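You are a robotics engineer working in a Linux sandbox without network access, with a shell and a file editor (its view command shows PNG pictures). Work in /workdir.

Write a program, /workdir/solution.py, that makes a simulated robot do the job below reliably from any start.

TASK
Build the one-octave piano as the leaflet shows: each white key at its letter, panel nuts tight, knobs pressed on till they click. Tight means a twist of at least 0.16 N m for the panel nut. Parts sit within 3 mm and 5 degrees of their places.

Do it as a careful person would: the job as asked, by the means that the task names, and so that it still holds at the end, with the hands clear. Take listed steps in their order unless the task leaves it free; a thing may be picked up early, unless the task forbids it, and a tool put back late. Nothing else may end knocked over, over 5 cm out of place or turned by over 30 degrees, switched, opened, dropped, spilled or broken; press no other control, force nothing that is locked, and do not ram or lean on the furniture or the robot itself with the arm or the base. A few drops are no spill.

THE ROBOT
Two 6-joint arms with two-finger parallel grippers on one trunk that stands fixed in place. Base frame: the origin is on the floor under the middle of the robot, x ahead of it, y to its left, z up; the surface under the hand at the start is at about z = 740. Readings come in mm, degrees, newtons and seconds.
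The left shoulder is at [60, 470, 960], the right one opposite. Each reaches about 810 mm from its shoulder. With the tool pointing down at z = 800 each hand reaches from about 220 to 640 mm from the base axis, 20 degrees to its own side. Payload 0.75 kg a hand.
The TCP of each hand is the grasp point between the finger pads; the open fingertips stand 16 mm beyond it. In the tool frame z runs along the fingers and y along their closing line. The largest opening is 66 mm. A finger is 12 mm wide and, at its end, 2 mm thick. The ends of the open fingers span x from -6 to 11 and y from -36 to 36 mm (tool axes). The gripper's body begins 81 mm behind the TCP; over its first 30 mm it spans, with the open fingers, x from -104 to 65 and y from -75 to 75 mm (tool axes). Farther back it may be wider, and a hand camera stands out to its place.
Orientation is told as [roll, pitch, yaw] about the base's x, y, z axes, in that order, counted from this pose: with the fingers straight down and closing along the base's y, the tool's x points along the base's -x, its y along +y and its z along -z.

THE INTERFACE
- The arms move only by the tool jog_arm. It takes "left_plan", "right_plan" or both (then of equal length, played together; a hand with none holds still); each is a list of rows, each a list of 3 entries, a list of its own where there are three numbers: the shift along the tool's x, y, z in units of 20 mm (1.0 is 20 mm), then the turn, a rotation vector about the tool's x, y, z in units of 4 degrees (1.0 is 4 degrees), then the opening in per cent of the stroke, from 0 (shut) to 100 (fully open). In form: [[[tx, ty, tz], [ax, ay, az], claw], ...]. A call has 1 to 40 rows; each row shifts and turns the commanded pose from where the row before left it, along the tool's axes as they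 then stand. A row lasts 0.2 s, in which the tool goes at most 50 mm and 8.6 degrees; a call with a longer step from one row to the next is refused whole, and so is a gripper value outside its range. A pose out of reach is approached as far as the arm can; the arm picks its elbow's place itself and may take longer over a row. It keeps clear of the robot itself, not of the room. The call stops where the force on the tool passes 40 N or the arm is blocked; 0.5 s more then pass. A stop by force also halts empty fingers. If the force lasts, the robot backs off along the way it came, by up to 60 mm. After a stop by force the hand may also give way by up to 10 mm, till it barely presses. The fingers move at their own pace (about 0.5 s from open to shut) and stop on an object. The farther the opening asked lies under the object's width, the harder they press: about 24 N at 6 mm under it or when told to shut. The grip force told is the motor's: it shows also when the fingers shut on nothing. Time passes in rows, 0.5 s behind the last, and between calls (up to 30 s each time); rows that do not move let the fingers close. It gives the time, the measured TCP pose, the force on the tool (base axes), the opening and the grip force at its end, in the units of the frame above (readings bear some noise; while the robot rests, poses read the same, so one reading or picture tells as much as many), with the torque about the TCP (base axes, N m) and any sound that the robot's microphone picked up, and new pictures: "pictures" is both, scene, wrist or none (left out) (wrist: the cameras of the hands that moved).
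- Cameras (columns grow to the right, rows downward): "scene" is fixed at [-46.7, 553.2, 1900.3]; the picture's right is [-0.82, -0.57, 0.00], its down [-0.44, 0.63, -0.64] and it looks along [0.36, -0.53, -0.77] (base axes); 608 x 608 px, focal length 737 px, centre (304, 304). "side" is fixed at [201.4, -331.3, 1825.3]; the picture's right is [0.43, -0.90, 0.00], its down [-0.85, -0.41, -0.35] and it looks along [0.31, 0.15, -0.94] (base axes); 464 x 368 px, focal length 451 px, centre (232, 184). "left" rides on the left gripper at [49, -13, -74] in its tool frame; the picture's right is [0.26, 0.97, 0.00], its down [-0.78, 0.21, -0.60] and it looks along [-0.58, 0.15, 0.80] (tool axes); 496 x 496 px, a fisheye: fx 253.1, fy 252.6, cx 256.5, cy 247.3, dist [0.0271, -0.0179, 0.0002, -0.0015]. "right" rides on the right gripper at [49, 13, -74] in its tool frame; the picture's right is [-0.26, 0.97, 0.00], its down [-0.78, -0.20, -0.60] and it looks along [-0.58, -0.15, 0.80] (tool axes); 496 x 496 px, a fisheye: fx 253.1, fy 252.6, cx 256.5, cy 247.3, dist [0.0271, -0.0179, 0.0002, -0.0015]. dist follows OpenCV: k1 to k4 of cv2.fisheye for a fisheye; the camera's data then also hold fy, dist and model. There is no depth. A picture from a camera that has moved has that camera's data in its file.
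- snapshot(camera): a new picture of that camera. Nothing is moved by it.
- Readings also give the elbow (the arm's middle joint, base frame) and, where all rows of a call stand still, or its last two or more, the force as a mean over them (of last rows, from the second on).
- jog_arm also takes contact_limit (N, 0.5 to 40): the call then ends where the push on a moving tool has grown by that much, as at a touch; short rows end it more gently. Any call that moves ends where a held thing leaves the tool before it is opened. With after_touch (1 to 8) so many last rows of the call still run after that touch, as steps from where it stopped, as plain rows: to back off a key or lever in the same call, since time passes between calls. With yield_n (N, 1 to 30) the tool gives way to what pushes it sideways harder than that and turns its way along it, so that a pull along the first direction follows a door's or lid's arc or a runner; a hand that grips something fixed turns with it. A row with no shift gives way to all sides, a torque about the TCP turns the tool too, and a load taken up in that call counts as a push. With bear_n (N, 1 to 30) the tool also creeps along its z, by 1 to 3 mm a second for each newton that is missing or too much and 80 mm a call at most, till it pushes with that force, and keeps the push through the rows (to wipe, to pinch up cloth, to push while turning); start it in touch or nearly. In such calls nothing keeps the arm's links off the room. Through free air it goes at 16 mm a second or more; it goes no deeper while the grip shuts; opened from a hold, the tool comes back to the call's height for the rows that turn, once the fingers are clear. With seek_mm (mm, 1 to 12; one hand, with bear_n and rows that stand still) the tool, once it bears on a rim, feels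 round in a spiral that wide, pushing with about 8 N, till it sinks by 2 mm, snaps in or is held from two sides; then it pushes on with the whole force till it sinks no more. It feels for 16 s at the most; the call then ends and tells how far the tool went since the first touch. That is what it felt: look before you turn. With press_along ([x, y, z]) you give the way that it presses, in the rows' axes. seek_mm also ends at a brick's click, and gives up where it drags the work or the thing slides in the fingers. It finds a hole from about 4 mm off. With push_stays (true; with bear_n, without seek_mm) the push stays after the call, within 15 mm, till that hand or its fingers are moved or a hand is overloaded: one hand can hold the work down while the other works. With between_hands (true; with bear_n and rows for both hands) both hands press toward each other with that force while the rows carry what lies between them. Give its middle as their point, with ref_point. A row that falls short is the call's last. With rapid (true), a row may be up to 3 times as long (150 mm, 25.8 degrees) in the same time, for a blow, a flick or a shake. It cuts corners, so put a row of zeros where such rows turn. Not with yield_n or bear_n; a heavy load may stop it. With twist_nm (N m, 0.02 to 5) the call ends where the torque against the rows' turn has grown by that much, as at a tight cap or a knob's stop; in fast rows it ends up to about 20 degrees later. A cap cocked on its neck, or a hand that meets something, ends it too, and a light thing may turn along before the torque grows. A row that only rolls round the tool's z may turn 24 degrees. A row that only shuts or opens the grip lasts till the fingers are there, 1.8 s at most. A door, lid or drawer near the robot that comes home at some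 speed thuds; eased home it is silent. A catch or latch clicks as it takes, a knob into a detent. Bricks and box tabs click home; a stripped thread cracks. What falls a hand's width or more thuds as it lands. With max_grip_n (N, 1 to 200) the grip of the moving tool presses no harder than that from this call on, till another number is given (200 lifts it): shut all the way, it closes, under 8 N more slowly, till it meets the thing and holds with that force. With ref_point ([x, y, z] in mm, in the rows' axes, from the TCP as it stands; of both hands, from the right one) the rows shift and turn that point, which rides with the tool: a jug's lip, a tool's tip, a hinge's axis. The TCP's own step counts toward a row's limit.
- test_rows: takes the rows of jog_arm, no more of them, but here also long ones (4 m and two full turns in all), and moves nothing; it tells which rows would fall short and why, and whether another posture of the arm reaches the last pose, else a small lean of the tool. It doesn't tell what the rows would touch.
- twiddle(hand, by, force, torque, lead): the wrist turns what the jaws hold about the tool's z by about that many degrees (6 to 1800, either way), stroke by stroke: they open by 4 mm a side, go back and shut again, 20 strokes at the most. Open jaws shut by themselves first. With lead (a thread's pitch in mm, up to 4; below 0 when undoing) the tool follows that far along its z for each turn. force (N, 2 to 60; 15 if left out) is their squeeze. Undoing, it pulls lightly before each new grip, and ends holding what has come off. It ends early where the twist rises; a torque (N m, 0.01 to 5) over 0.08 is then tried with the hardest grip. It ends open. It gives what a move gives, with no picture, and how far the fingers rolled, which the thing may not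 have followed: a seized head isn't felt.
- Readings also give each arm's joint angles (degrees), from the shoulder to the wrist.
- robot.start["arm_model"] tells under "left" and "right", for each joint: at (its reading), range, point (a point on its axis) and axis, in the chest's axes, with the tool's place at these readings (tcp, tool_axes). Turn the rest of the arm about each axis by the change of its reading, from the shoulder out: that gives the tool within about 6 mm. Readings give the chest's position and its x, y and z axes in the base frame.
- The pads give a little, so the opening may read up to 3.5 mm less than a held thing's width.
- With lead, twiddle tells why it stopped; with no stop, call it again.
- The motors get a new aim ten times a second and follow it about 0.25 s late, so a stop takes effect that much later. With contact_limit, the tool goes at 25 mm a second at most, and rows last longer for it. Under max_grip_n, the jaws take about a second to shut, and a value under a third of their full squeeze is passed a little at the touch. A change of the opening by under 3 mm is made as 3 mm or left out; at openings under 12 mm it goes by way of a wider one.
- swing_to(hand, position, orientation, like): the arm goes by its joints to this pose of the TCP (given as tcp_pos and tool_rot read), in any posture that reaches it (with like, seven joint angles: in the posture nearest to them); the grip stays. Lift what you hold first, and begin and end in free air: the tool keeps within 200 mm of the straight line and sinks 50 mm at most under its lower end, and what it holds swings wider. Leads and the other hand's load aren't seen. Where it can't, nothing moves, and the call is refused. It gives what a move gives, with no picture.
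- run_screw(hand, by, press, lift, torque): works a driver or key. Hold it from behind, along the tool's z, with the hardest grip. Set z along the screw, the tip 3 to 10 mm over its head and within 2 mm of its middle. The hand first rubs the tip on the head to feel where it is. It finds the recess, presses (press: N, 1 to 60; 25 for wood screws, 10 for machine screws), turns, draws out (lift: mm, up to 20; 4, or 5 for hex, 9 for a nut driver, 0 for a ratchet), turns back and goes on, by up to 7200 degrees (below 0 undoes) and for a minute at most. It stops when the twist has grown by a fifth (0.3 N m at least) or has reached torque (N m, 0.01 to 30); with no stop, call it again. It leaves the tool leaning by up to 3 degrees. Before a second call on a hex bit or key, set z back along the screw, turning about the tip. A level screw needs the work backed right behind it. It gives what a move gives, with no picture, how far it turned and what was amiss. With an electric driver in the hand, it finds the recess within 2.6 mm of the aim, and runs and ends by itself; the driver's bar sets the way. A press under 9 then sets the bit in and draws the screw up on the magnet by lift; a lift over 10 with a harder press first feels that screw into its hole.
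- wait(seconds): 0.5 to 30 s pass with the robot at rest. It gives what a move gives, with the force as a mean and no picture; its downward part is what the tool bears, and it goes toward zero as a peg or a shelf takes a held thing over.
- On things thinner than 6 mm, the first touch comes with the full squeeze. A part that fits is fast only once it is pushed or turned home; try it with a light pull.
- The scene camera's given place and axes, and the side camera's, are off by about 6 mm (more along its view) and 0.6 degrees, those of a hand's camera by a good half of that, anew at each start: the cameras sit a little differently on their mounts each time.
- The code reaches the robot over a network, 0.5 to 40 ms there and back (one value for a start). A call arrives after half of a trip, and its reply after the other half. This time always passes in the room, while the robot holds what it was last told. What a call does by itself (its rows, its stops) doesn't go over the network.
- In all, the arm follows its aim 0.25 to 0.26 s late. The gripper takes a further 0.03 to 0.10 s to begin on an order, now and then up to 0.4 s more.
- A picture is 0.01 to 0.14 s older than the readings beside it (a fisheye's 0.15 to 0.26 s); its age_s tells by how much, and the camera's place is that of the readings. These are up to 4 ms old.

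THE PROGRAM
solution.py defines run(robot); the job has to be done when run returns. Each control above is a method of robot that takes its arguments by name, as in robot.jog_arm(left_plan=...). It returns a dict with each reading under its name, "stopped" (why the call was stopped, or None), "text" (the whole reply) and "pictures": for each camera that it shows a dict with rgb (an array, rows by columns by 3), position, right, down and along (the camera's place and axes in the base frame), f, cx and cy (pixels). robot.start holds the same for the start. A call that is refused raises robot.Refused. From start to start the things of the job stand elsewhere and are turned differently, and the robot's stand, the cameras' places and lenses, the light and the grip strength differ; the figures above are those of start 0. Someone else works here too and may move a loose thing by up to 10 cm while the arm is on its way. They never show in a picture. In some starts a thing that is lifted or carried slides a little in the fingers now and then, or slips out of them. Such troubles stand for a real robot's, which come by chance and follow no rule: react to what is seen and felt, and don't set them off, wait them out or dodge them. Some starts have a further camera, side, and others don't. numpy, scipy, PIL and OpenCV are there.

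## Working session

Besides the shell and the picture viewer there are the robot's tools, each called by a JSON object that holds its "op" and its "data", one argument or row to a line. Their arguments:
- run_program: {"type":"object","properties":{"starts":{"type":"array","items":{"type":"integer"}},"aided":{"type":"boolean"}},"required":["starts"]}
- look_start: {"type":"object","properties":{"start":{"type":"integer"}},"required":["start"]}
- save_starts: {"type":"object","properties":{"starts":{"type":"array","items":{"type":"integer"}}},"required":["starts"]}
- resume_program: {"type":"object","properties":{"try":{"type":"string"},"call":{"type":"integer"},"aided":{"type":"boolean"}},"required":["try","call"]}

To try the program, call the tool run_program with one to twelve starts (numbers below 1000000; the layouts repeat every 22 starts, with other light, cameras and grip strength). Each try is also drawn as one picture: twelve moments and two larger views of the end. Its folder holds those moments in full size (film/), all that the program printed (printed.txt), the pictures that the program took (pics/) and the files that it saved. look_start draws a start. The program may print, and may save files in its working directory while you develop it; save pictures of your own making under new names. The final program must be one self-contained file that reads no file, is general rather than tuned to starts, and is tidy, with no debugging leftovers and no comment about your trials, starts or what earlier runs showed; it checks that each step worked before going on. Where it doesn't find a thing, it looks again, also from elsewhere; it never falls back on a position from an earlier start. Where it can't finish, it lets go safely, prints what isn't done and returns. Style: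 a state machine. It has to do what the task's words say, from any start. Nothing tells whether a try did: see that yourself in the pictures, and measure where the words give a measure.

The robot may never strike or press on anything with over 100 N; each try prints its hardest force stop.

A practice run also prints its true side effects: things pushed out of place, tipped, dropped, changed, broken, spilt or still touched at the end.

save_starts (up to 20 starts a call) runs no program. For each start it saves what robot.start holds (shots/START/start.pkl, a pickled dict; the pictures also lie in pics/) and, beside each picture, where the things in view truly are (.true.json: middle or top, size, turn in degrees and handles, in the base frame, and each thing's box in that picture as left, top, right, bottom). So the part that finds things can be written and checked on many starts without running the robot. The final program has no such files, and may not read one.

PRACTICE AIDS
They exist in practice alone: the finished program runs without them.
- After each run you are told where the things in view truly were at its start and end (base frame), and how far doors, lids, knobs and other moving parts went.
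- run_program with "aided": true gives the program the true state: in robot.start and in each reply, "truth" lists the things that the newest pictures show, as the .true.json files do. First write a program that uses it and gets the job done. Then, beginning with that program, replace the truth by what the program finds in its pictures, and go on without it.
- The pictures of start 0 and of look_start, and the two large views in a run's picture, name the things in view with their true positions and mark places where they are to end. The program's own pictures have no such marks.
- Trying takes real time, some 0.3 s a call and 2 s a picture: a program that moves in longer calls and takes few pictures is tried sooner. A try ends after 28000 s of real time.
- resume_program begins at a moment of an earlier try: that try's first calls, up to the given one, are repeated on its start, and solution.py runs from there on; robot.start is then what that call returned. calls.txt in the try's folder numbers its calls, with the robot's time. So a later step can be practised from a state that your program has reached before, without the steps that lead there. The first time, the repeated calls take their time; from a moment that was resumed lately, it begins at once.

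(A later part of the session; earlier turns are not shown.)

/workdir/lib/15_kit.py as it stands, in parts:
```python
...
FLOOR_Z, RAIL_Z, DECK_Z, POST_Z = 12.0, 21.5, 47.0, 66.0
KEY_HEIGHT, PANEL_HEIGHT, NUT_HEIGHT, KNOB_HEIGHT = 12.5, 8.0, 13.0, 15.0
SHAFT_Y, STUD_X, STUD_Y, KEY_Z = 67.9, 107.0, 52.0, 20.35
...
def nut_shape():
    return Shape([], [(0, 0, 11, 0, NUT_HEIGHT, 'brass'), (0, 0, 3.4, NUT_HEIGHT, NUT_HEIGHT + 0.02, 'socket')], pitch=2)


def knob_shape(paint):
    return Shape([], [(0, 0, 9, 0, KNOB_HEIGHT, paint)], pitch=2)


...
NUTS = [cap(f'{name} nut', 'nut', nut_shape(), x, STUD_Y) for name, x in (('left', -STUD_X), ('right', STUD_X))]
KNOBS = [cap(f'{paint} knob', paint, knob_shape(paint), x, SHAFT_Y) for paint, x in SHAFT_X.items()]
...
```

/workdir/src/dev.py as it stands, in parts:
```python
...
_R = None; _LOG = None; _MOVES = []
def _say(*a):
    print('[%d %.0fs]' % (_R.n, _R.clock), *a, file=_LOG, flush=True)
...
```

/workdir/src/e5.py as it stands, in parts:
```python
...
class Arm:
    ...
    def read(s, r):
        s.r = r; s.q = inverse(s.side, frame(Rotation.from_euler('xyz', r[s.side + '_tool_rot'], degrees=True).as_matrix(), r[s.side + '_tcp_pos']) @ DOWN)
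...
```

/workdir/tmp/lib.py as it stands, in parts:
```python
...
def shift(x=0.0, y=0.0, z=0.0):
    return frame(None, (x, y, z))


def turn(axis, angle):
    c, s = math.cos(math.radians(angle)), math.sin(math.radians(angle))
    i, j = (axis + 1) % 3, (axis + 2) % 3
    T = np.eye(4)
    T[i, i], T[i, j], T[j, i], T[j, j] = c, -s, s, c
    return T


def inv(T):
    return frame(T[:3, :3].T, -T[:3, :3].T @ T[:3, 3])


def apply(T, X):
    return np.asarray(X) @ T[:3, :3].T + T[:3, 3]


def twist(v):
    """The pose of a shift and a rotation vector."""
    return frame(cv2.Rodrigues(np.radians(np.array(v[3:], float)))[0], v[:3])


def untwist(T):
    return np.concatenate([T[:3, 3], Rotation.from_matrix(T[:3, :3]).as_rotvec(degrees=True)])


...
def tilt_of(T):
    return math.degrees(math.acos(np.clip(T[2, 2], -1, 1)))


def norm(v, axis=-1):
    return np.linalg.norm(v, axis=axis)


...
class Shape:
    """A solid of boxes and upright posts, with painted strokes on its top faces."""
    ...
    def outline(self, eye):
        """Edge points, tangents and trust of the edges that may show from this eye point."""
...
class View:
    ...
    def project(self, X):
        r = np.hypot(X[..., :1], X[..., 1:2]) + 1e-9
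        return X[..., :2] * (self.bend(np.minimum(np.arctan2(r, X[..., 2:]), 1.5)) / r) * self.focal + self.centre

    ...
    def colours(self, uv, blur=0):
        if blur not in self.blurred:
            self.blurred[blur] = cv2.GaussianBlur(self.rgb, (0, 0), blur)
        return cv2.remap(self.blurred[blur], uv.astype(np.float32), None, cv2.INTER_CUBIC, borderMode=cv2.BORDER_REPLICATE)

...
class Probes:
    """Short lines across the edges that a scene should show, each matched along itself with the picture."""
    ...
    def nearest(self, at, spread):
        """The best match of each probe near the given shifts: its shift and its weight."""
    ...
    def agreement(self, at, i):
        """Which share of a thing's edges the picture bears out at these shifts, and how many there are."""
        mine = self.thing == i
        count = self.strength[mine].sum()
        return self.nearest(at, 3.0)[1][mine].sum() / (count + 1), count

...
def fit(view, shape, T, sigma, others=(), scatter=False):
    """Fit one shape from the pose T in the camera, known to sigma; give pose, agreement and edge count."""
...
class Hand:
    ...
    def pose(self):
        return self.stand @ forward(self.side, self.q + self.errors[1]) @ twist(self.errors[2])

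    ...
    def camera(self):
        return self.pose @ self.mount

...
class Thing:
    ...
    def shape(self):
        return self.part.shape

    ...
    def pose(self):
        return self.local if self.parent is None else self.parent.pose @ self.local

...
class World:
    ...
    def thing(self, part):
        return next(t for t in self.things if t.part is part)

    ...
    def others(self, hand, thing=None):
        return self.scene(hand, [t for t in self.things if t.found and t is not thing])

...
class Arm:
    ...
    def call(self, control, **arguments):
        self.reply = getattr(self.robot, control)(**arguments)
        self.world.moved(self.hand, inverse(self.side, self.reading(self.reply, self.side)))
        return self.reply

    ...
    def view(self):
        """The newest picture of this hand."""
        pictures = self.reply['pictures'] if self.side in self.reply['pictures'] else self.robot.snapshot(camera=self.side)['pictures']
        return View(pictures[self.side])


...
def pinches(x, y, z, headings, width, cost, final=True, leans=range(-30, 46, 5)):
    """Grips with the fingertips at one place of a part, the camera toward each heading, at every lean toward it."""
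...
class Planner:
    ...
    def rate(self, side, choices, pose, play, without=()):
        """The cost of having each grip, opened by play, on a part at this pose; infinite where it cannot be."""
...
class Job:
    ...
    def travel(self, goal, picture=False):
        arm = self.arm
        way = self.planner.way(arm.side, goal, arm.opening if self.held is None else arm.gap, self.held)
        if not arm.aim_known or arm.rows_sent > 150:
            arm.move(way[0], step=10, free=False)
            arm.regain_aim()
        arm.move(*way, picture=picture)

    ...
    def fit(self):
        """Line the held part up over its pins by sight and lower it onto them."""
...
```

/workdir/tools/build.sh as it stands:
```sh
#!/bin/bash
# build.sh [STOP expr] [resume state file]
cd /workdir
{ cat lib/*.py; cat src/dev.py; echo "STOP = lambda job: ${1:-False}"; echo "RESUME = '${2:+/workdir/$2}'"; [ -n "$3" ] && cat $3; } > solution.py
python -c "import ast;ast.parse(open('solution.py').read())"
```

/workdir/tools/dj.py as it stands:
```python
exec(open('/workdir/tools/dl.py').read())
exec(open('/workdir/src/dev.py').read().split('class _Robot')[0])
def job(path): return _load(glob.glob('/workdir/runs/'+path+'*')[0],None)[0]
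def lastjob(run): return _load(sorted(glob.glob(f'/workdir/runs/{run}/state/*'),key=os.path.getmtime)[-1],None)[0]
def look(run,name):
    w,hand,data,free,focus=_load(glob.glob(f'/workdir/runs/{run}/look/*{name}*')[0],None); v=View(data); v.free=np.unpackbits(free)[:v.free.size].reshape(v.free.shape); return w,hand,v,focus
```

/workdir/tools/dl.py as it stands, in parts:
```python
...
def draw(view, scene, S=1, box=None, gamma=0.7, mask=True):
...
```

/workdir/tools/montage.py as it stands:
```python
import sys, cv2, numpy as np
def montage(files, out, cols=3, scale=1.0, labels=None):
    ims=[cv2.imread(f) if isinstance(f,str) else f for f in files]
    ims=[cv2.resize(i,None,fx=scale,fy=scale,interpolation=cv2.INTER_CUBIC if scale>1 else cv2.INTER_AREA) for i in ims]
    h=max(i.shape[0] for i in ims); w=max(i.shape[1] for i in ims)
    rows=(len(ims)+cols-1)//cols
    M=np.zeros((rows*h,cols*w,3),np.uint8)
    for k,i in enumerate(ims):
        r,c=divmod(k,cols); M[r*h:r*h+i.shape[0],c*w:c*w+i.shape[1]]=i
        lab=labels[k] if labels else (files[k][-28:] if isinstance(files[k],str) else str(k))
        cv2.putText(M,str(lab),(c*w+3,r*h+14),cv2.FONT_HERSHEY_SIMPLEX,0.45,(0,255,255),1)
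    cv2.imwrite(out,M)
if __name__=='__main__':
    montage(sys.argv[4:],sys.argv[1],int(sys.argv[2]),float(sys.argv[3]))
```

```bash
cd /workdir; cat runs/019_start7/log.txt | cut -c1-190; tail -2 runs/019_start7/calls.txt; ls runs/019_start7/state; cat > tools/v.py <<'EOF'
exec(open('/workdir/tools/dj.py').read())
# v.py run name[:x0,y0,x1,y1] ...   (plain and overlay)
run=sys.argv[1]; ims=[]; mode=os.environ.get('M','po'); S=float(os.environ.get('S',1))
for a in sys.argv[2:]:
    n,_,b=a.partition(':'); w,hand,v,f=look(run,n); box=eval(b) if b else None
    if 'o' in mode: w.look(hand,v,f)
    if 'p' in mode: ims.append(draw(v,[],S,box,mask=False))
    if 'o' in mode: ims.append(draw(v,w.others(hand),S,box))
montage(ims,'/workdir/tmp/a.png',max(1,int(1500//ims[0].shape[1])))
EOF
ls runs/019_start7/look; M=po S=2.4 python tools/v.py 019_start7 024:150,100,350,300 025:150,100,350,300 026:150,100,350,300
```

```text
[69 0s] PICK right nut right tip [0.  3.7 4. ] lean -0 head 90 span 22 open 34 
[70 175s] look 0070_024 r 0.2s jump 1.2 case 0.00/0 right nut 0.53/52 poor: 
[76 184s] FIT right nut 
[77 190s] look 0077_025 r 0.3s jump 0.3 case 0.29/58 right nut 0.49/46 poor: case 0.29/58
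[77 190s]    in hand [ 0.23  0.12 -1.14  0.32 -1.41 -0.05] to seat [   0.94   -0.87   26.76    4.19    4.37 -165.04]
[78 191s]    h 23.0 [ 0.27 -1.9  -3.18] [-8.  -3.1 -0.3] 21.0
[79 193s]    h 18.0 [ 0.36 -0.55 -1.4 ] [-8.4 -1.8  0.3] 21.0
[79 193s] look 0079_026 r 0.4s jump 0.2 case 0.00/0 right nut 0.52/47 -case poor: top panel 0.35/53
[79 193s]    in hand [ 0.14  0.05 -1.13  0.55 -1.77 -0.02] to seat [   0.39   -0.24   16.53    1.18    1.82 -165.18]
[80 194s]    h 13.0 [ 0.19 -0.6  -0.79] [-8.5 -2.2  0.1] 21.0
[81 195s]    h 9.0 [ 0.1   0.29 -0.35] [-7.8 -1.5 -0.9] 21.0
[81 195s] end; real 18 s, cpu 1 s
80 194.1 s jog_arm
81 195.2 s jog_arm
0069_CHOOSE.pkl
0069_PICK.pkl
0076_FIT.pkl
0081_SCREW.pkl
0070_024.pkl
0077_025.pkl
0079_026.pkl
```

View /workdir/tmp/a.png

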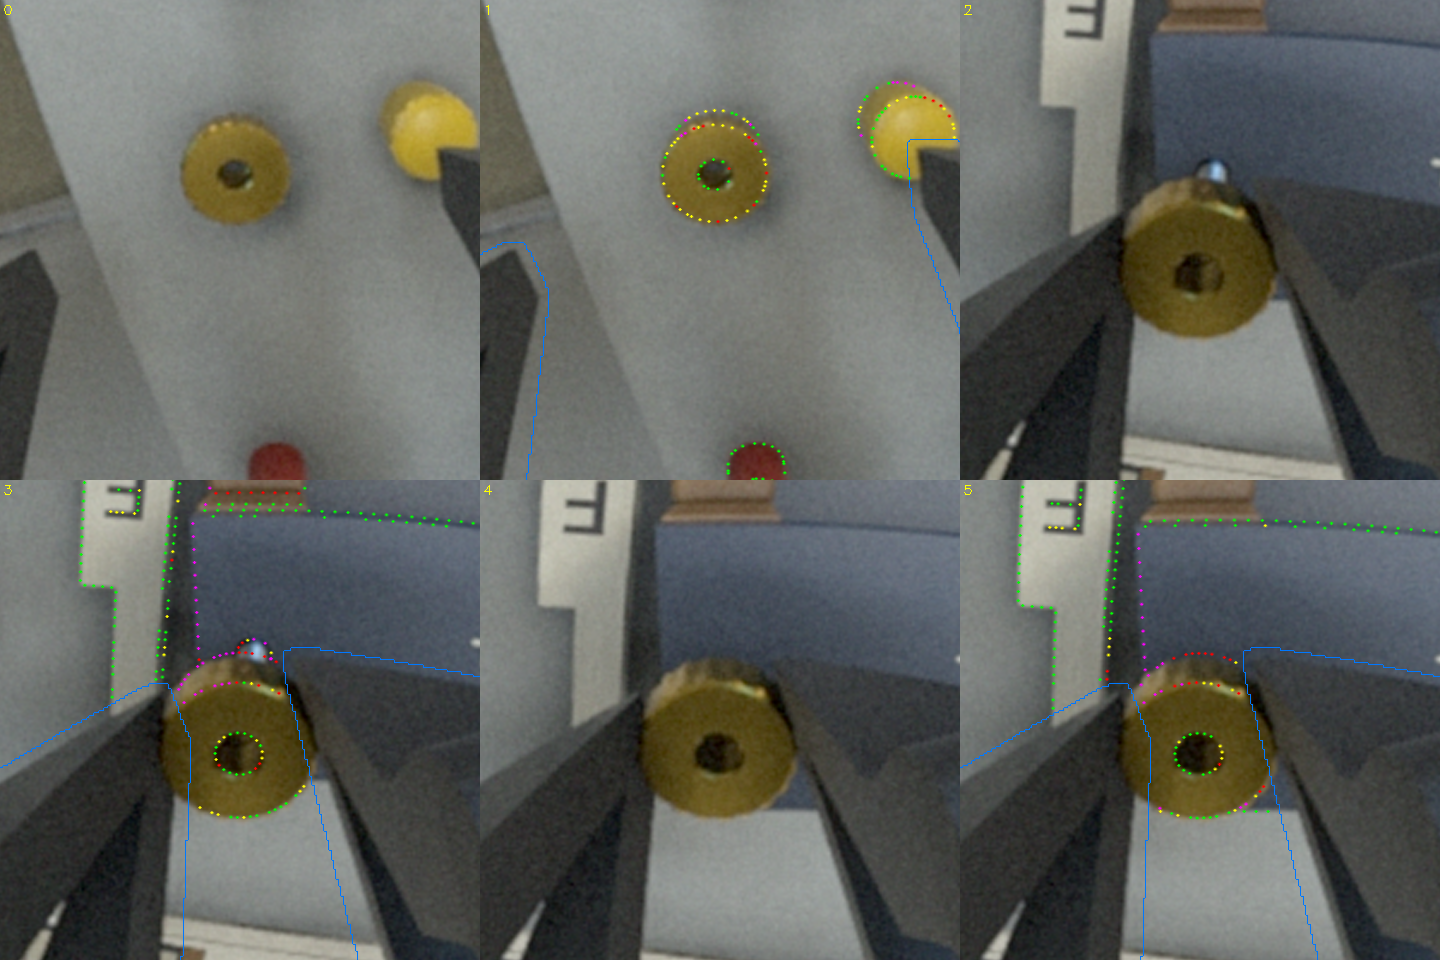

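```bash
cd /workdir; cat > tmp/t.py <<'EOF'
exec(open('/workdir/tools/dj.py').read())
L=[look('019_start7',n) for n in ('024','025','026')]
for w,hand,v,f in L: w.look(hand,v,f)
for r in (10.6,11,11.4):
  for h in (8,9,10,11,12):
    for hr in (3.0,):
        sh=Shape([],[(0,0,r,0,h,'brass'),(0,0,hr,h,h+.02,'socket')],pitch=1.); out=[]
        for w,hand,v,f in L:
            T,a,e=fit(v,sh,inv(hand.camera)@f.pose@shift(z=(13-h)*(f.parent is not None)),(2,2,3,1.5,1.5,1),w.others(hand,f))
            P=hand.camera@T; out.append('%.2f z %.1f tilt %.1f'%(a,P[2,3]-740 if f.parent is None else apply(inv(hand.pose),P[:3,3])[2]-16,tilt_of(P)))
        print(r,h,hr,out)
EOF
python tmp/t.py; M=p S=5 python tools/v.py 019_start7 024:200,130,300,210 024:300,120,400,200 024:200,260,300,340 025:200,150,300,250 026:200,150,300,250
```

```text
10.6 8 3.0 ['0.55 z 9.4 tilt 0.9', '0.47 z -6.0 tilt 5.0', '0.52 z -6.2 tilt 2.3']
10.6 9 3.0 ['0.65 z 10.0 tilt 0.9', '0.48 z -5.1 tilt 4.9', '0.53 z -5.2 tilt 2.2']
10.6 10 3.0 ['0.68 z 9.8 tilt 1.3', '0.48 z -4.0 tilt 5.1', '0.50 z -3.7 tilt 2.3']
10.6 11 3.0 ['0.70 z 9.1 tilt 1.3', '0.47 z -3.0 tilt 5.0', '0.51 z -2.9 tilt 2.4']
10.6 12 3.0 ['0.70 z 8.3 tilt 1.3', '0.46 z -2.0 tilt 5.0', '0.51 z -2.0 tilt 2.4']
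11 8 3.0 ['0.75 z 8.9 tilt 1.1', '0.46 z -4.3 tilt 4.5', '0.51 z -4.3 tilt 1.7']
11 9 3.0 ['0.75 z 8.0 tilt 1.1', '0.46 z -3.3 tilt 4.4', '0.51 z -3.0 tilt 1.8']
11 10 3.0 ['0.75 z 7.1 tilt 1.2', '0.44 z -2.1 tilt 4.5', '0.51 z -1.8 tilt 2.0']
11 11 3.0 ['0.74 z 6.2 tilt 1.1', '0.45 z -1.2 tilt 4.6', '0.50 z -1.0 tilt 1.9']
11 12 3.0 ['0.75 z 5.4 tilt 1.1', '0.43 z -0.2 tilt 4.5', '0.50 z 0.2 tilt 1.9']
11.4 8 3.0 ['0.76 z 5.9 tilt 0.8', '0.48 z -2.4 tilt 4.0', '0.52 z -2.6 tilt 1.2']
11.4 9 3.0 ['0.76 z 4.8 tilt 0.8', '0.47 z -1.3 tilt 4.1', '0.51 z -1.3 tilt 1.3']
11.4 10 3.0 ['0.75 z 3.9 tilt 0.8', '0.47 z -0.2 tilt 4.1', '0.51 z -0.2 tilt 1.4']
11.4 11 3.0 ['0.74 z 3.0 tilt 0.8', '0.46 z 0.7 tilt 4.1', '0.50 z 0.7 tilt 1.3']
11.4 12 3.0 ['0.73 z 2.3 tilt 0.7', '0.46 z 1.7 tilt 4.1', '0.50 z 1.7 tilt 1.3']
```

View /workdir/tmp/a.png

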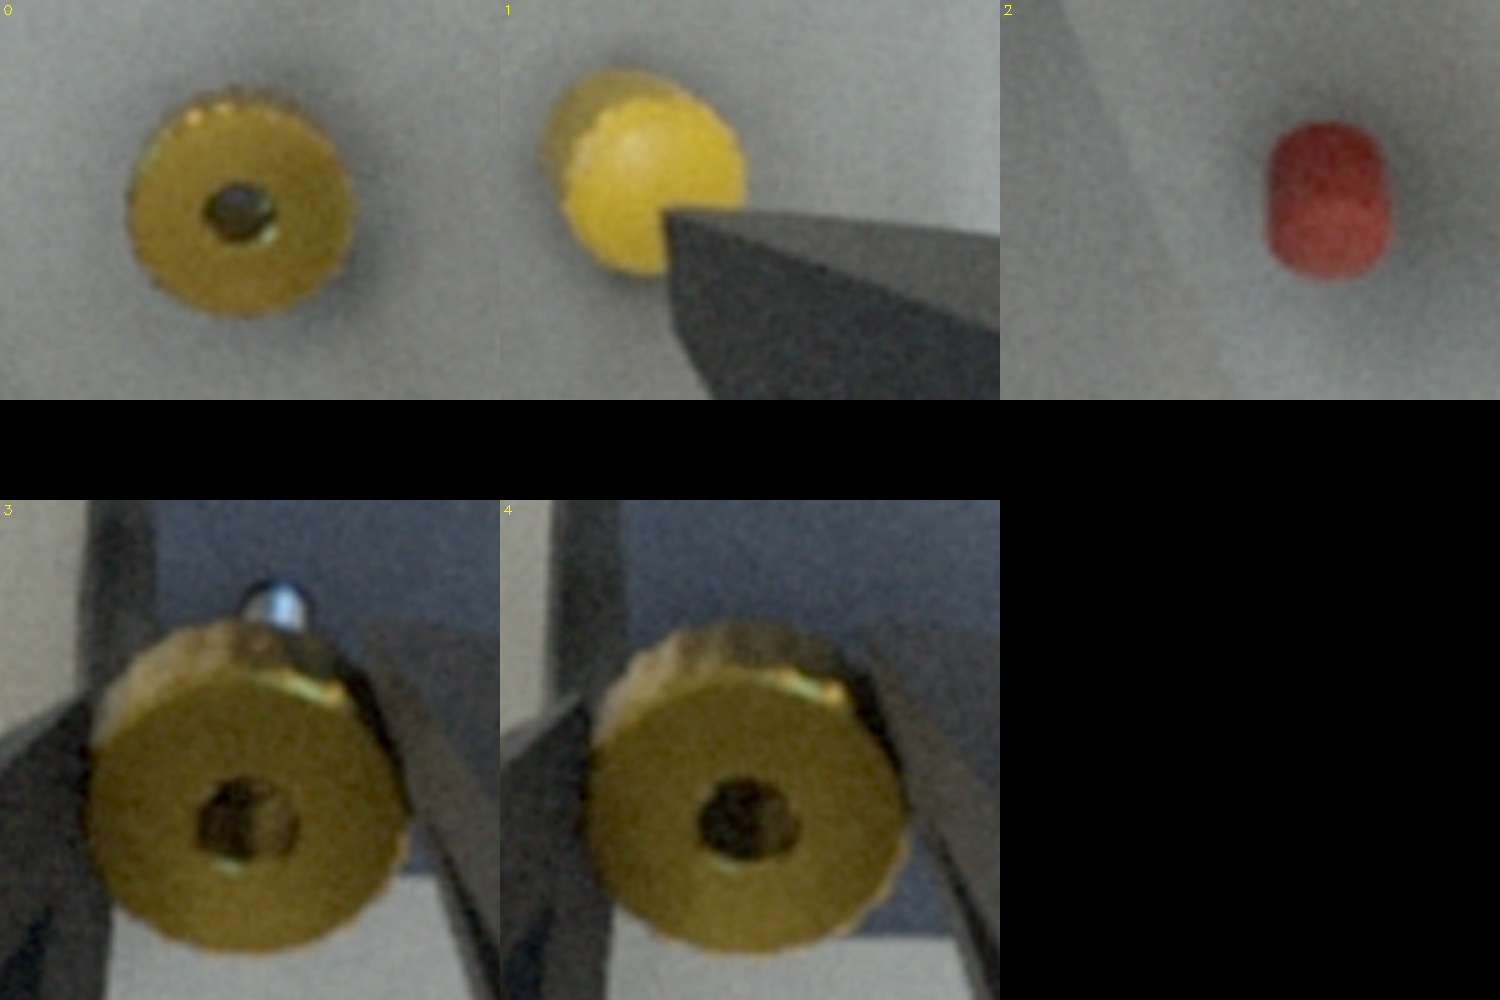

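```bash
cd /workdir; cat > src/x_side.py <<'EOF'
def PREPARE(job):
    w, P, arm = job.world, job.planner, job.arm
    for part in (NUTS[0], NUTS[1], KNOBS[1]):
        t = w.thing(part); n = 0
        for lean, back, heads in ((0, 5, (90,)), (35, 30, range(0, 360, 45))):
            for head in heads:
                g = pinches(0, 0, 28 if lean == 0 else 14, [head], 66, 0, leans=[lean])[0]
                tool = shift(*turn(2, head)[:3, 0] * back) @ g.tool
                c = P.rate('right', [g._replace(tool=tool)], t.pose, 0)[0]
                if np.isfinite(c) and n < 4:
                    n += 1; arm.opening = 66; job.travel(t.pose @ tool, picture=True); job.look(); _say(part.name, lean, head)
    job.state = None
EOF
tools/build.sh "True" runs/018_start7/state/0069_CHOOSE.pkl src/x_side.py
```

```text
(no output)
```

{"op": "resume_program", "data": {
  "try": "018_start7",
  "call": 69,
  "aided": true
}}

```text
start 7: the program ran to its end; ended at 225 s after 17 calls; force stops 0; side effects: none; picture: runs/020_start7/film.png
truly, at the start (base frame, mm): piano case middle [591.0, -201.0, 773.0], turned -90.0 degrees; contact board middle [401.0, -196.0, 745.0], turned -84.0 degrees; white piano key middle [538.0, -417.0, 752.0], turned -91.0 degrees; white piano key middle [404.0, -12.0, 752.0], turned -92.0 degrees; white piano key middle [496.0, 108.0, 752.0], turned -100.0 degrees; white piano key middle [606.0, -361.0, 752.0], turned -93.0 degrees; white piano key middle [358.0, -414.0, 752.0], turned -96.0 degrees; white piano key middle [638.0, 198.0, 752.0], turned -10.0 degrees; white piano key middle [367.0, -346.0, 752.0], turned -74.0 degrees; wide piano key middle [572.0, -23.0, 752.0], turned -71.0 degrees; black piano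 key middle [584.0, 54.0, 752.0], turned -83.0 degrees; black piano key middle [352.0, 44.0, 752.0], turned -105.0 degrees; black piano key middle [532.0, -475.0, 752.0], turned 72.0 degrees; black piano key middle [482.0, 221.0, 752.0], turned 6.0 degrees; black piano key middle [502.0, -569.0, 752.0], turned -109.0 degrees; top panel middle [322.0, -174.0, 758.0], turned -90.0 degrees
truly, at the end (base frame, mm): piano case middle [519.0, -221.0, 773.0], turned -85.0 degrees; contact board middle [401.0, -196.0, 745.0], turned -84.0 degrees; white piano key middle [538.0, -417.0, 752.0], turned -91.0 degrees; white piano key middle [404.0, -12.0, 752.0], turned -92.0 degrees; white piano key middle [496.0, 108.0, 752.0], turned -100.0 degrees; white piano key middle [606.0, -361.0, 752.0], turned -93.0 degrees; white piano key middle [358.0, -414.0, 752.0], turned -96.0 degrees; white piano key middle [638.0, 198.0, 752.0], turned -10.0 degrees; white piano key middle [367.0, -346.0, 752.0], turned -74.0 degrees; wide piano key middle [572.0, -23.0, 752.0], turned -71.0 degrees; black piano key middle [584.0, 54.0, 752.0], turned -83.0 degrees; black piano key middle [352.0, 44.0, 752.0], turned -105.0 degrees; black piano key middle [532.0, -475.0, 752.0], turned 72.0 degrees; black piano key middle [482.0, 221.0, 752.0], turned 6.0 degrees; black piano key middle [502.0, -569.0, 752.0], turned -109.0 degrees; top panel middle [571.0, -216.0, 790.0], turned -85.0 degrees
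```

```bash
cd /workdir; cut -c1-150 runs/020_start7/log.txt | grep -v look; cat > tmp/t.py <<'EOF'
exec(open('/workdir/tools/dj.py').read())
ims=[]
for f in sorted(glob.glob('runs/020_start7/look/*')):
    w,hand,v,_=look('020_start7',os.path.basename(f)[:8]); w.look(hand,v)
    t=min((t for t in w.things if t.shape.round and t.found),key=lambda t:norm(t.pose[:3,3]-hand.pose[:3,3]))
    u=v.project(apply(inv(hand.camera)@t.pose,(0,0,7))).astype(int)
    ims.append(draw(v,[],4.6,(u[0]-40,u[1]-35,u[0]+40,u[1]+35),mask=False)[:320,:366])
montage(ims,'tmp/a.png',4)
EOF
python tmp/t.py
```

```text
[70 176s] left nut 0 90
[71 181s] left nut 35 45
[72 185s] left nut 35 90
[75 190s] right nut 0 90
[76 194s] right nut 35 90
[78 200s] right nut 35 270
[79 207s] yellow knob 0 90
[80 208s] yellow knob 35 90
[82 212s] yellow knob 35 225
[86 225s] yellow knob 35 270
[86 225s] end; real 0 s, cpu 2 s
```

View /workdir/tmp/a.png

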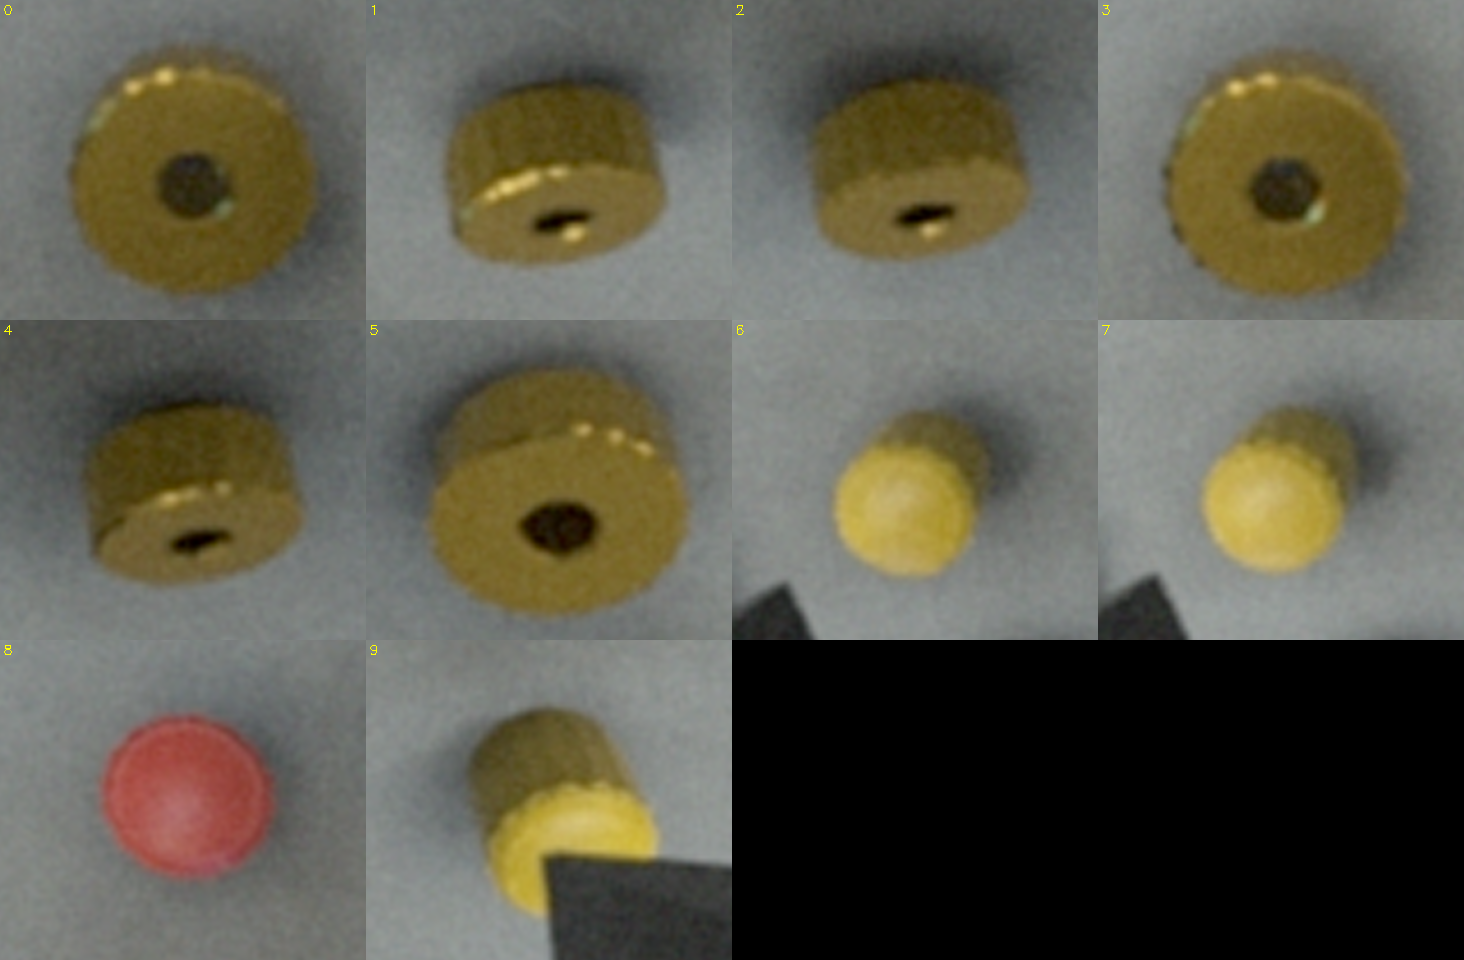

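```bash
cd /workdir; cat > tools/ba.py <<'EOF'
exec(open('/workdir/tools/dj.py').read())
def refine_shape(builder, p0, sig, items, rounds=5, stages=((1,4.5),(1,3),(1,2.5)), verbose=True):
    """items: [view, T (pose in camera), others, pose sigma]; builder(**params)->Shape"""
    names=list(p0); p=np.array([p0[k] for k in names],float); pp=p.copy(); S=np.array([sig.get(k,1.0) for k in names])
    items=[dict(v=v,T=T,T0=T,o=o,s=np.array(s,float)) for v,T,o,s in items]
    for it in range(rounds):
        sh=builder(**dict(zip(names,p))); alt=[]
        for k in range(len(p)):
            for e in (.02,-.02):
                a=builder(**dict(zip(names,p+e*np.eye(len(p))[k])))
                if len(a.edges)==len(sh.edges): alt.append((a,e)); break
            else: alt.append((sh,1))
        A=np.diag(1/S**2); b=(pp-p)/S**2; back=[]; ag=[]; rms=[]
        for I in items:
            v,T=I['v'],I['T']; pr=Probes(v,[(sh,T),*I['o']],[0],*stages[min(it,len(stages)-1)],learn=it>0)
            if len(pr.uv)<6: back.append(None); continue
            eye=inv(T)[:3,3]; E=sh.edges; view=eye-E[:,:3]; rim=E[:,12]!=0
            def pts(s):
                E=s.edges.copy(); E[:,6:9]=eye-E[:,:3]; t=s.edges; s.edges=E; r=s.outline(eye)[0]; s.edges=t; return v.project(apply(T,r))
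            U=pts(sh); idx=np.array([np.abs(U-u).sum(1).argmin() for u in pr.uv])
            D=np.stack([((pts(a)-U)[idx]*pr.normal).sum(1)/e for a,e in alt],1); J=pr.slope
            K=np.diag(1/I['s']**2); prior=untwist(inv(I['T0'])@T); x=np.zeros(6)
            for spread in (3,2,1.5):
                f,w=pr.nearest(J@x,spread); x=np.linalg.solve((J.T*w)@J+K,(J.T*w)@f-K@prior)
            ag.append(pr.agreement(J@x,0)[0]); rms.append(np.sqrt((w*(f-J@x)**2).sum()/w.sum()))
            w=w*2/(1+pr.strength.sum()/150)
            Hxx=(J.T*w)@J+K; Hxp=(J.T*w)@D; gx=(J.T*w)@f-K@prior
            A+=(D.T*w)@D-Hxp.T@np.linalg.solve(Hxx,Hxp); b+=(D.T*w)@f-Hxp.T@np.linalg.solve(Hxx,gx); back.append((Hxx,Hxp,gx))
        d=np.linalg.solve(A,b); p=p+d
        for I,B in zip(items,back):
            if B: I['T']=I['T']@twist(np.linalg.solve(B[0],B[2]-B[1]@d))
        if verbose: print('round',it,'agree %.3f rms %.3f'%(np.mean(ag),np.mean(rms)),'n',len(ag),'step %.2f'%np.abs(d).max(),flush=True)
    sd=np.sqrt(np.diag(np.linalg.inv(A)))
    print(' '.join('%s %.2f(%+.2f ±%.2f)'%(k,x,x-y,s) for k,x,y,s in zip(names,p,pp,sd)))
    return dict(zip(names,p)),items
EOF
cat > tmp/t.py <<'EOF'
exec(open('/workdir/tools/ba.py').read())
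nuts=[]; knobs=[]
for f in sorted(glob.glob('runs/020_start7/look/*'))+sorted(glob.glob('runs/019_start7/look/*'))[:1]:
    w,hand,v,_=look(f.split('/')[1],os.path.basename(f)[:8]); w.look(hand,v)
    for t in w.things:
        if t.found and t.shape.round and t.parent is None and norm(t.pose[:3,3]-hand.camera[:3,3])<190 and t.edges>10:
            (nuts if t.part.kind=='nut' else knobs).append((v,inv(hand.camera)@t.pose,w.others(hand,t),(1,1,.6,.4,.4,.1)))
p,I=refine_shape(lambda r,z0,z1,hr:Shape([],[(0,0,r,z0,z1,'brass'),(0,0,hr,z1,z1+.02,'socket')],pitch=1),dict(r=11,z0=2,z1=13,hr=3),dict(z0=4,z1=4),nuts,7)
ims=[]
def show(I,sh):
    for i in I[:8]:
        u=i['v'].project(apply(i['T'],(0,0,7))).astype(int); im=draw(i['v'],[(sh,i['T'])],4.6,(max(u[0]-40,0),max(u[1]-35,0),u[0]+40,u[1]+35),mask=False)[:320,:366]; o=np.zeros((320,366,3),np.uint8); o[:im.shape[0],:im.shape[1]]=im; ims.append(o)
show(I,Shape([],[(0,0,p['r'],p['z0'],p['z1'],'brass'),(0,0,p['hr'],p['z1'],p['z1']+.02,'socket')],pitch=1))
for c in ('yellow','red'):
    K=[k for k in knobs if (lambda c0:(c0[1]>.6*c0[0])==(c=='yellow'))(k[0].colours(k[0].project(apply(k[1],(0,0,10)))[None,None])[0,0])]
    p,I=refine_shape(lambda r,z0,z1:Shape([],[(0,0,r,z0,z1,c)],pitch=1),dict(r=9,z0=0,z1=15),dict(z0=2,z1=4),K,7); show(I[:4],Shape([],[(0,0,p['r'],p['z0'],p['z1'],c)],pitch=1))
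montage(ims,'tmp/a.png',4)
EOF
python tmp/t.py | grep -v 'round [1-5]'
```

```text
round 0 agree 0.607 rms 0.507 n 17 step 0.56
round 6 agree 0.782 rms 0.337 n 17 step 0.01
r 11.42(+0.42 ±0.04) z0 2.81(+0.81 ±0.37) z1 13.38(+0.38 ±0.28) hr 3.30(+0.30 ±0.04)
round 0 agree 0.685 rms 0.432 n 10 step 0.47
round 6 agree 0.799 rms 0.323 n 10 step 0.01
r 9.39(+0.39 ±0.05) z0 0.91(+0.91 ±0.43) z1 15.39(+0.39 ±0.36)
round 0 agree 0.672 rms 0.452 n 5 step 0.29
round 6 agree 0.821 rms 0.332 n 5 step 0.03
r 9.32(+0.32 ±0.06) z0 0.70(+0.70 ±0.60) z1 15.39(+0.39 ±0.49)
```

View /workdir/tmp/a.png

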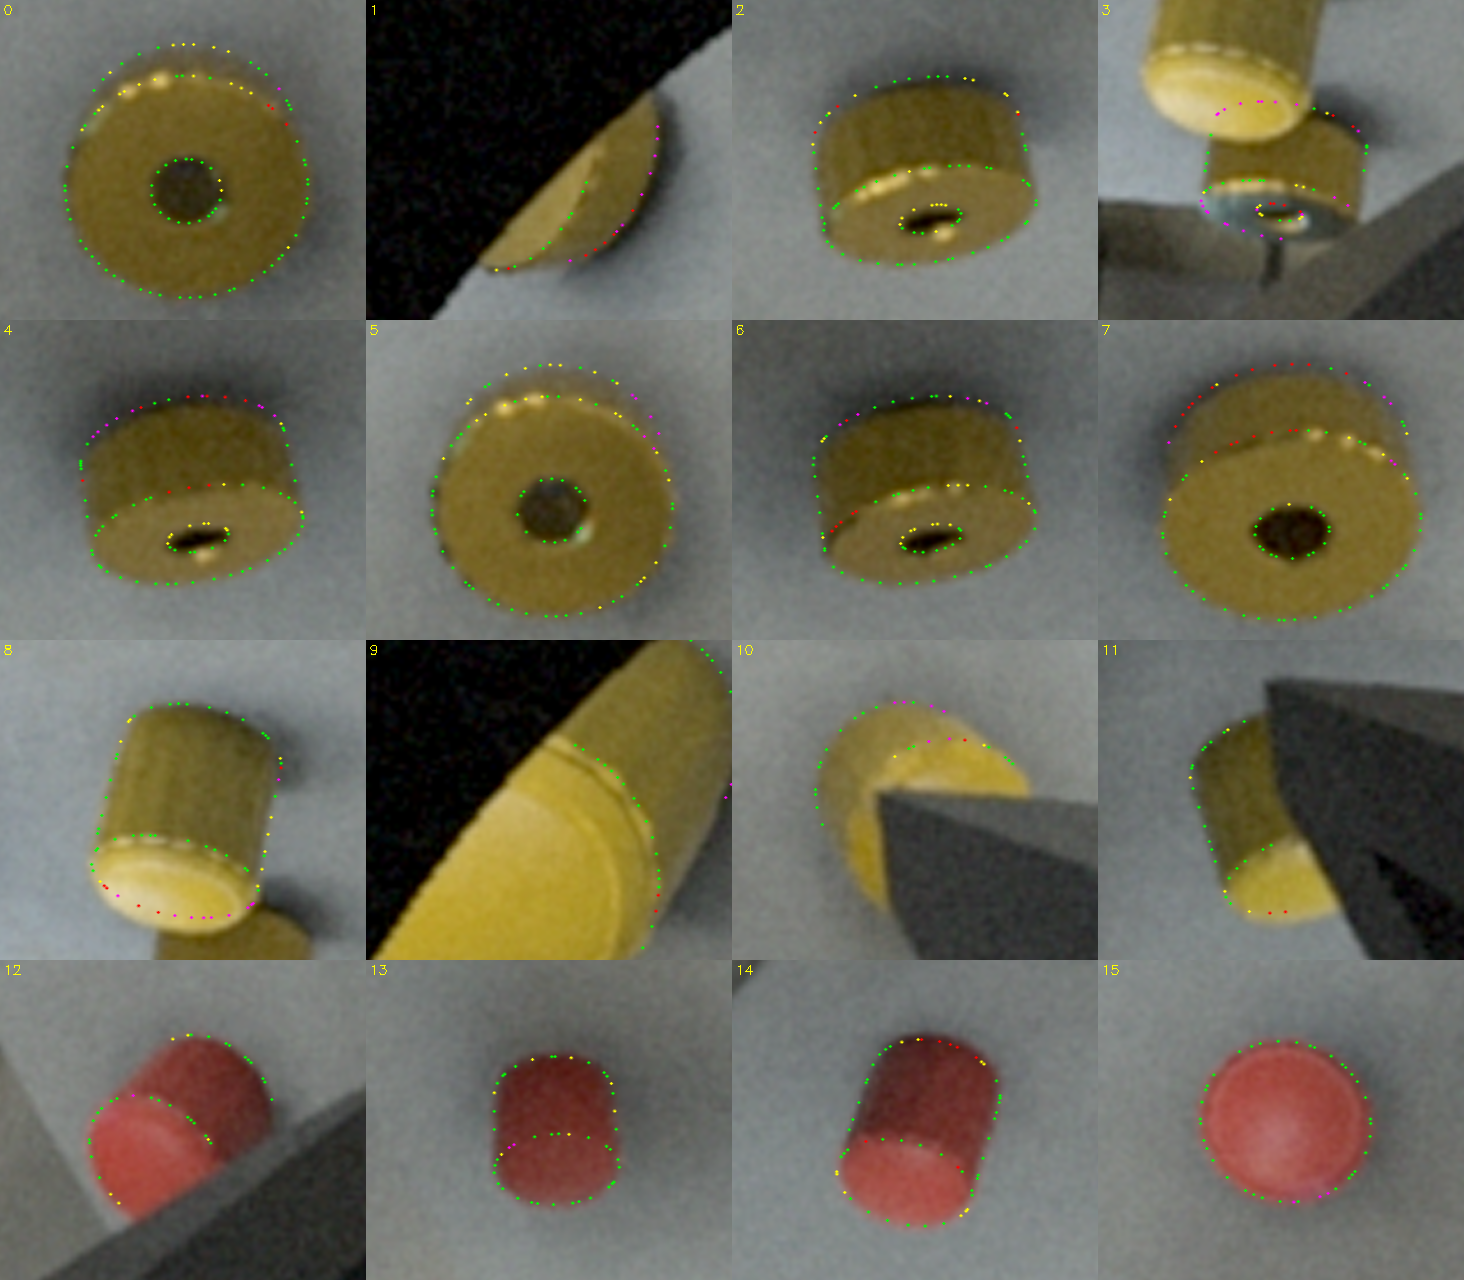

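```bash
cd /workdir; cat > tmp/t2.py <<'EOF'
exec(open('/workdir/tmp/t.py').read().split("p,I=refine_shape")[0])
for f in sorted(glob.glob('runs/019_start7/look/*'))[1:]:
    w,hand,v,t=look(f.split('/')[1],os.path.basename(f)[:8]); w.look(hand,v); nuts.append((v,inv(hand.camera)@t.pose,w.others(hand,t),(1,.5,1,.7,1,.1)))
for z0,z1 in ((4,14),(5,15)):
    refine_shape(lambda r,z0,z1,hr:Shape([],[(0,0,r,z0,z1,'brass'),(0,0,hr,z1,z1+.02,'socket')],pitch=1),dict(r=11.3,z0=z0,z1=z1,hr=3.2),dict(z0=4,z1=4),nuts,7)
for c in ('yellow','red'):
    K=[k for k in knobs if (lambda c0:(c0[1]>.6*c0[0])==(c=='yellow'))(k[0].colours(k[0].project(apply(k[1],(0,0,10)))[None,None])[0,0])]
    refine_shape(lambda r,z1,r2,z2:Shape([],[(0,0,r,0,z1,c),(0,0,r2,z1,z2,c)],pitch=1),dict(r=9.3,z1=15.3,r2=8,z2=17),dict(z1=4,z2=3),K,7)
EOF
python tmp/t2.py | grep -v 'round [0-5]'
```

```text
round 6 agree 0.767 rms 0.346 n 19 step 0.03
r 11.41(+0.11 ±0.04) z0 2.85(-1.15 ±0.36) z1 13.34(-0.66 ±0.27) hr 3.32(+0.12 ±0.03)
round 6 agree 0.765 rms 0.347 n 19 step 0.04
r 11.41(+0.11 ±0.04) z0 2.93(-2.07 ±0.36) z1 13.36(-1.64 ±0.27) hr 3.31(+0.11 ±0.03)
round 6 agree 0.701 rms 0.293 n 10 step 0.01
r 9.38(+0.08 ±0.05) z1 14.71(-0.59 ±0.16) r2 8.18(+0.18 ±0.06) z2 16.65(-0.35 ±0.17)
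round 6 agree 0.634 rms 0.227 n 5 step 0.01
r 9.31(+0.01 ±0.06) z1 14.53(-0.77 ±0.29) r2 8.03(+0.03 ±0.10) z2 16.53(-0.47 ±0.26)
```

```bash
cd /workdir; python - <<'EOF'
s=open('lib/15_kit.py').read()
s=s.replace("KEY_HEIGHT, PANEL_HEIGHT, NUT_HEIGHT, KNOB_HEIGHT = 12.5, 8.0, 13.0, 15.0","KEY_HEIGHT, PANEL_HEIGHT = 12.5, 8.0")
s=s.replace("""    return Shape([], [(0, 0, 11, 0, NUT_HEIGHT, 'brass'), (0, 0, 3.4, NUT_HEIGHT, NUT_HEIGHT + 0.02, 'socket')], pitch=2)""",
"""    return Shape([], [(0, 0, 11.4, 2.9, 13.35, 'brass'), (0, 0, 3.3, 13.35, 13.37, 'socket'), (0, 0, 6, 0, 2.9, 'brass')], pitch=2)""")
s=s.replace("""    return Shape([], [(0, 0, 9, 0, KNOB_HEIGHT, paint)], pitch=2)""","""    return Shape([], [(0, 0, 9.35, 0, 14.6, paint), (0, 0, 8.1, 14.6, 16.6, paint)], pitch=2)""")
open('lib/15_kit.py','w').write(s)
EOF
cat > src/x_tw.py <<'EOF'
def PREPARE(job):
    arm = job.arm; w = job.world; w.case.found = True
    def tell(tag): _say(tag, 'tool in seat', untwist(inv(w.case.pose @ job.thing.part.seat) @ arm.pose @ shift(0, 0, 16) @ turn(0, 180)), 'q', arm.hand.q, 'gap', arm.gap)
    tell('start')
    for by in (180, 540, 720, 720, 1800):
        r = arm.call('twiddle', hand='right', by=by, force=15, torque=0.2, lead=1.0); tell('twiddle %d' % by)
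        _say({k: v for k, v in r.items() if not k.startswith(('left', 'right', 'chest', 'text', 'pictures', 'truth'))})
        v = arm.view(); cv2.imwrite('tw%d.png' % _R.n, v.rgb[:, :, ::-1])
    job.state = None
EOF
tools/build.sh "True" runs/019_start7/state/0081_SCREW.pkl src/x_tw.py
```

```text
(no output)
```

{"op": "resume_program", "data": {
  "try": "019_start7",
  "call": 81,
  "aided": true
}}

```text
start 7: the program ran to its end; ended at 202 s after 10 calls; force stops 0; side effects: none; picture: runs/021_start7/film.png
truly, at the start (base frame, mm): piano case middle [591.0, -201.0, 773.0], turned -90.0 degrees; contact board middle [401.0, -196.0, 745.0], turned -84.0 degrees; white piano key middle [538.0, -417.0, 752.0], turned -91.0 degrees; white piano key middle [404.0, -12.0, 752.0], turned -92.0 degrees; white piano key middle [496.0, 108.0, 752.0], turned -100.0 degrees; white piano key middle [606.0, -361.0, 752.0], turned -93.0 degrees; white piano key middle [358.0, -414.0, 752.0], turned -96.0 degrees; white piano key middle [638.0, 198.0, 752.0], turned -10.0 degrees; white piano key middle [367.0, -346.0, 752.0], turned -74.0 degrees; wide piano key middle [572.0, -23.0, 752.0], turned -71.0 degrees; black piano key middle [584.0, 54.0, 752.0], turned -83.0 degrees; black piano key middle [352.0, 44.0, 752.0], turned -105.0 degrees; black piano key middle [532.0, -475.0, 752.0], turned 72.0 degrees; black piano key middle [482.0, 221.0, 752.0], turned 6.0 degrees; black piano key middle [502.0, -569.0, 752.0], turned -109.0 degrees; top panel middle [322.0, -174.0, 758.0], turned -90.0 degrees
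truly, at the end (base frame, mm): piano case middle [519.0, -221.0, 773.0], turned -85.0 degrees; contact board middle [401.0, -196.0, 745.0], turned -84.0 degrees; white piano key middle [538.0, -417.0, 752.0], turned -91.0 degrees; white piano key middle [404.0, -12.0, 752.0], turned -92.0 degrees; white piano key middle [496.0, 108.0, 752.0], turned -100.0 degrees; white piano key middle [606.0, -361.0, 752.0], turned -93.0 degrees; white piano key middle [358.0, -413.0, 752.0], turned -97.0 degrees; white piano key middle [638.0, 198.0, 752.0], turned -10.0 degrees; white piano key middle [367.0, -346.0, 752.0], turned -74.0 degrees; wide piano key middle [572.0, -23.0, 752.0], turned -71.0 degrees; black piano key middle [584.0, 54.0, 752.0], turned -83.0 degrees; black piano key middle [352.0, 44.0, 752.0], turned -105.0 degrees; black piano key middle [532.0, -475.0, 752.0], turned 72.0 degrees; black piano key middle [482.0, 221.0, 752.0], turned 6.0 degrees; black piano key middle [502.0, -569.0, 752.0], turned -109.0 degrees; top panel middle [571.0, -216.0, 790.0], turned -85.0 degrees
[ WARN:0@20.313] global loadsave.cpp:1063 imwrite_ Unsupported depth image for selected encoder is fallbacked to CV_8U.
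```

```bash
cd /workdir; cut -c1-330 runs/021_start7/log.txt | head -50; python tools/montage.py 2>/dev/null; python - <<'EOF'
import sys,glob,cv2; sys.path.insert(0,'/workdir/tools')
from montage import montage
montage([cv2.resize((255*(cv2.imread(f)[100:300,150:350]/255)**.7).astype('uint8'),None,fx=1.5,fy=1.5) for f in sorted(glob.glob('/workdir/runs/021_start7/tw*.png'))],'/workdir/tmp/a.png',5)
EOF
```

```text
[81 0s] start tool in seat [  0.11   0.39  11.4   -1.53  -1.22 -75.09] q [14.78 49.36 58.1   2.35 75.66 -1.  ] gap 21.0
[82 194s] CALL twiddle {'hand': 'right', 'by': 180, 'force': 15, 'torque': 0.2, 'lead': 1.0} right_tcp_pos: [375.3, -426.0, 796.3]
      right_tool_rot: [2.0, 3.8, -62.9]
      right_contact_force: [0.4, 0.0, 2.3]
      right_mean force: [0.98, 0.2, 1.83]
      right_ft_torque: [-0.06, 0.08, 0.04]
      right_finger_gap: 0.0
      right_grip_force: 26.2
      fingers rolled: 0.0
      strokes: 0
      stopped: the jaws are shut, and hold nothing
[82 194s] twiddle 180 tool in seat [  82.04 -215.07  -13.17   -3.24    3.34 -152.16] q [  5.27  14.97 127.82   7.11  36.98  62.56] gap 0.0
[82 194s] {'stopped': 'the jaws are shut, and hold nothing', 'clock': 194.3, 'fingers rolled': 0.0, 'strokes': 0}
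[84 196s] CALL twiddle {'hand': 'right', 'by': 540, 'force': 15, 'torque': 0.2, 'lead': 1.0} right_tcp_pos: [375.0, -426.1, 796.1]
      right_tool_rot: [2.0, 3.9, -62.9]
      right_contact_force: [-0.5, -0.1, 2.5]
      right_mean force: [0.78, 0.0, 1.83]
      right_ft_torque: [-0.01, 0.06, 0.01]
      right_finger_gap: 0.0
      right_grip_force: 25.7
      fingers rolled: 0.0
      strokes: 0
      stopped: the jaws are shut, and hold nothing
[84 196s] twiddle 540 tool in seat [  82.1  -215.4   -13.38   -3.38    3.31 -152.16] q [  5.19  14.98 127.86   7.27  36.98  62.36] gap 0.0
[84 196s] {'stopped': 'the jaws are shut, and hold nothing', 'clock': 196.4, 'fingers rolled': 0.0, 'strokes': 0}
[86 198s] CALL twiddle {'hand': 'right', 'by': 720, 'force': 15, 'torque': 0.2, 'lead': 1.0} right_tcp_pos: [374.7, -426.1, 795.9]
      right_tool_rot: [1.9, 3.9, -62.9]
      right_contact_force: [0.7, 0.7, 2.5]
      right_mean force: [0.56, -0.1, 1.6]
      right_ft_torque: [-0.06, 0.07, 0.05]
      right_finger_gap: 0.0
      right_grip_force: 26.0
      fingers rolled: 0.0
      strokes: 0
      stopped: the jaws are shut, and hold nothing
[86 198s] twiddle 720 tool in seat [  82.09 -215.72  -13.59   -3.36    3.18 -152.16] q [  5.22  15.02 127.86   7.2   37.03  62.44] gap 0.0
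[86 198s] {'stopped': 'the jaws are shut, and hold nothing', 'clock': 198.4, 'fingers rolled': 0.0, 'strokes': 0}
[88 200s] CALL twiddle {'hand': 'right', 'by': 720, 'force': 15, 'torque': 0.2, 'lead': 1.0} right_tcp_pos: [374.5, -426.1, 795.7]
      right_tool_rot: [1.9, 3.9, -62.9]
      right_contact_force: [0.0, -0.4, 2.0]
      right_mean force: [0.32, 0.07, 1.42]
      right_ft_torque: [-0.06, 0.07, 0.04]
      right_finger_gap: 0.0
      right_grip_force: 25.6
      fingers rolled: 0.0
      strokes: 0
      stopped: the jaws are shut, and hold nothing
[88 200s] twiddle 720 tool in seat [  82.06 -215.92  -13.79   -3.36    3.18 -152.16] q [  5.23  15.02 127.91   7.21  36.97  62.43] gap 0.0
[88 200s] {'stopped': 'the jaws are shut, and hold nothing', 'clock': 200.4, 'fingers rolled': 0.0, 'strokes': 0}
[90 202s] CALL twiddle {'hand': 'right', 'by': 1800, 'force': 15, 'torque': 0.2, 'lead': 1.0} right_tcp_pos: [374.3, -426.2, 795.5]
```

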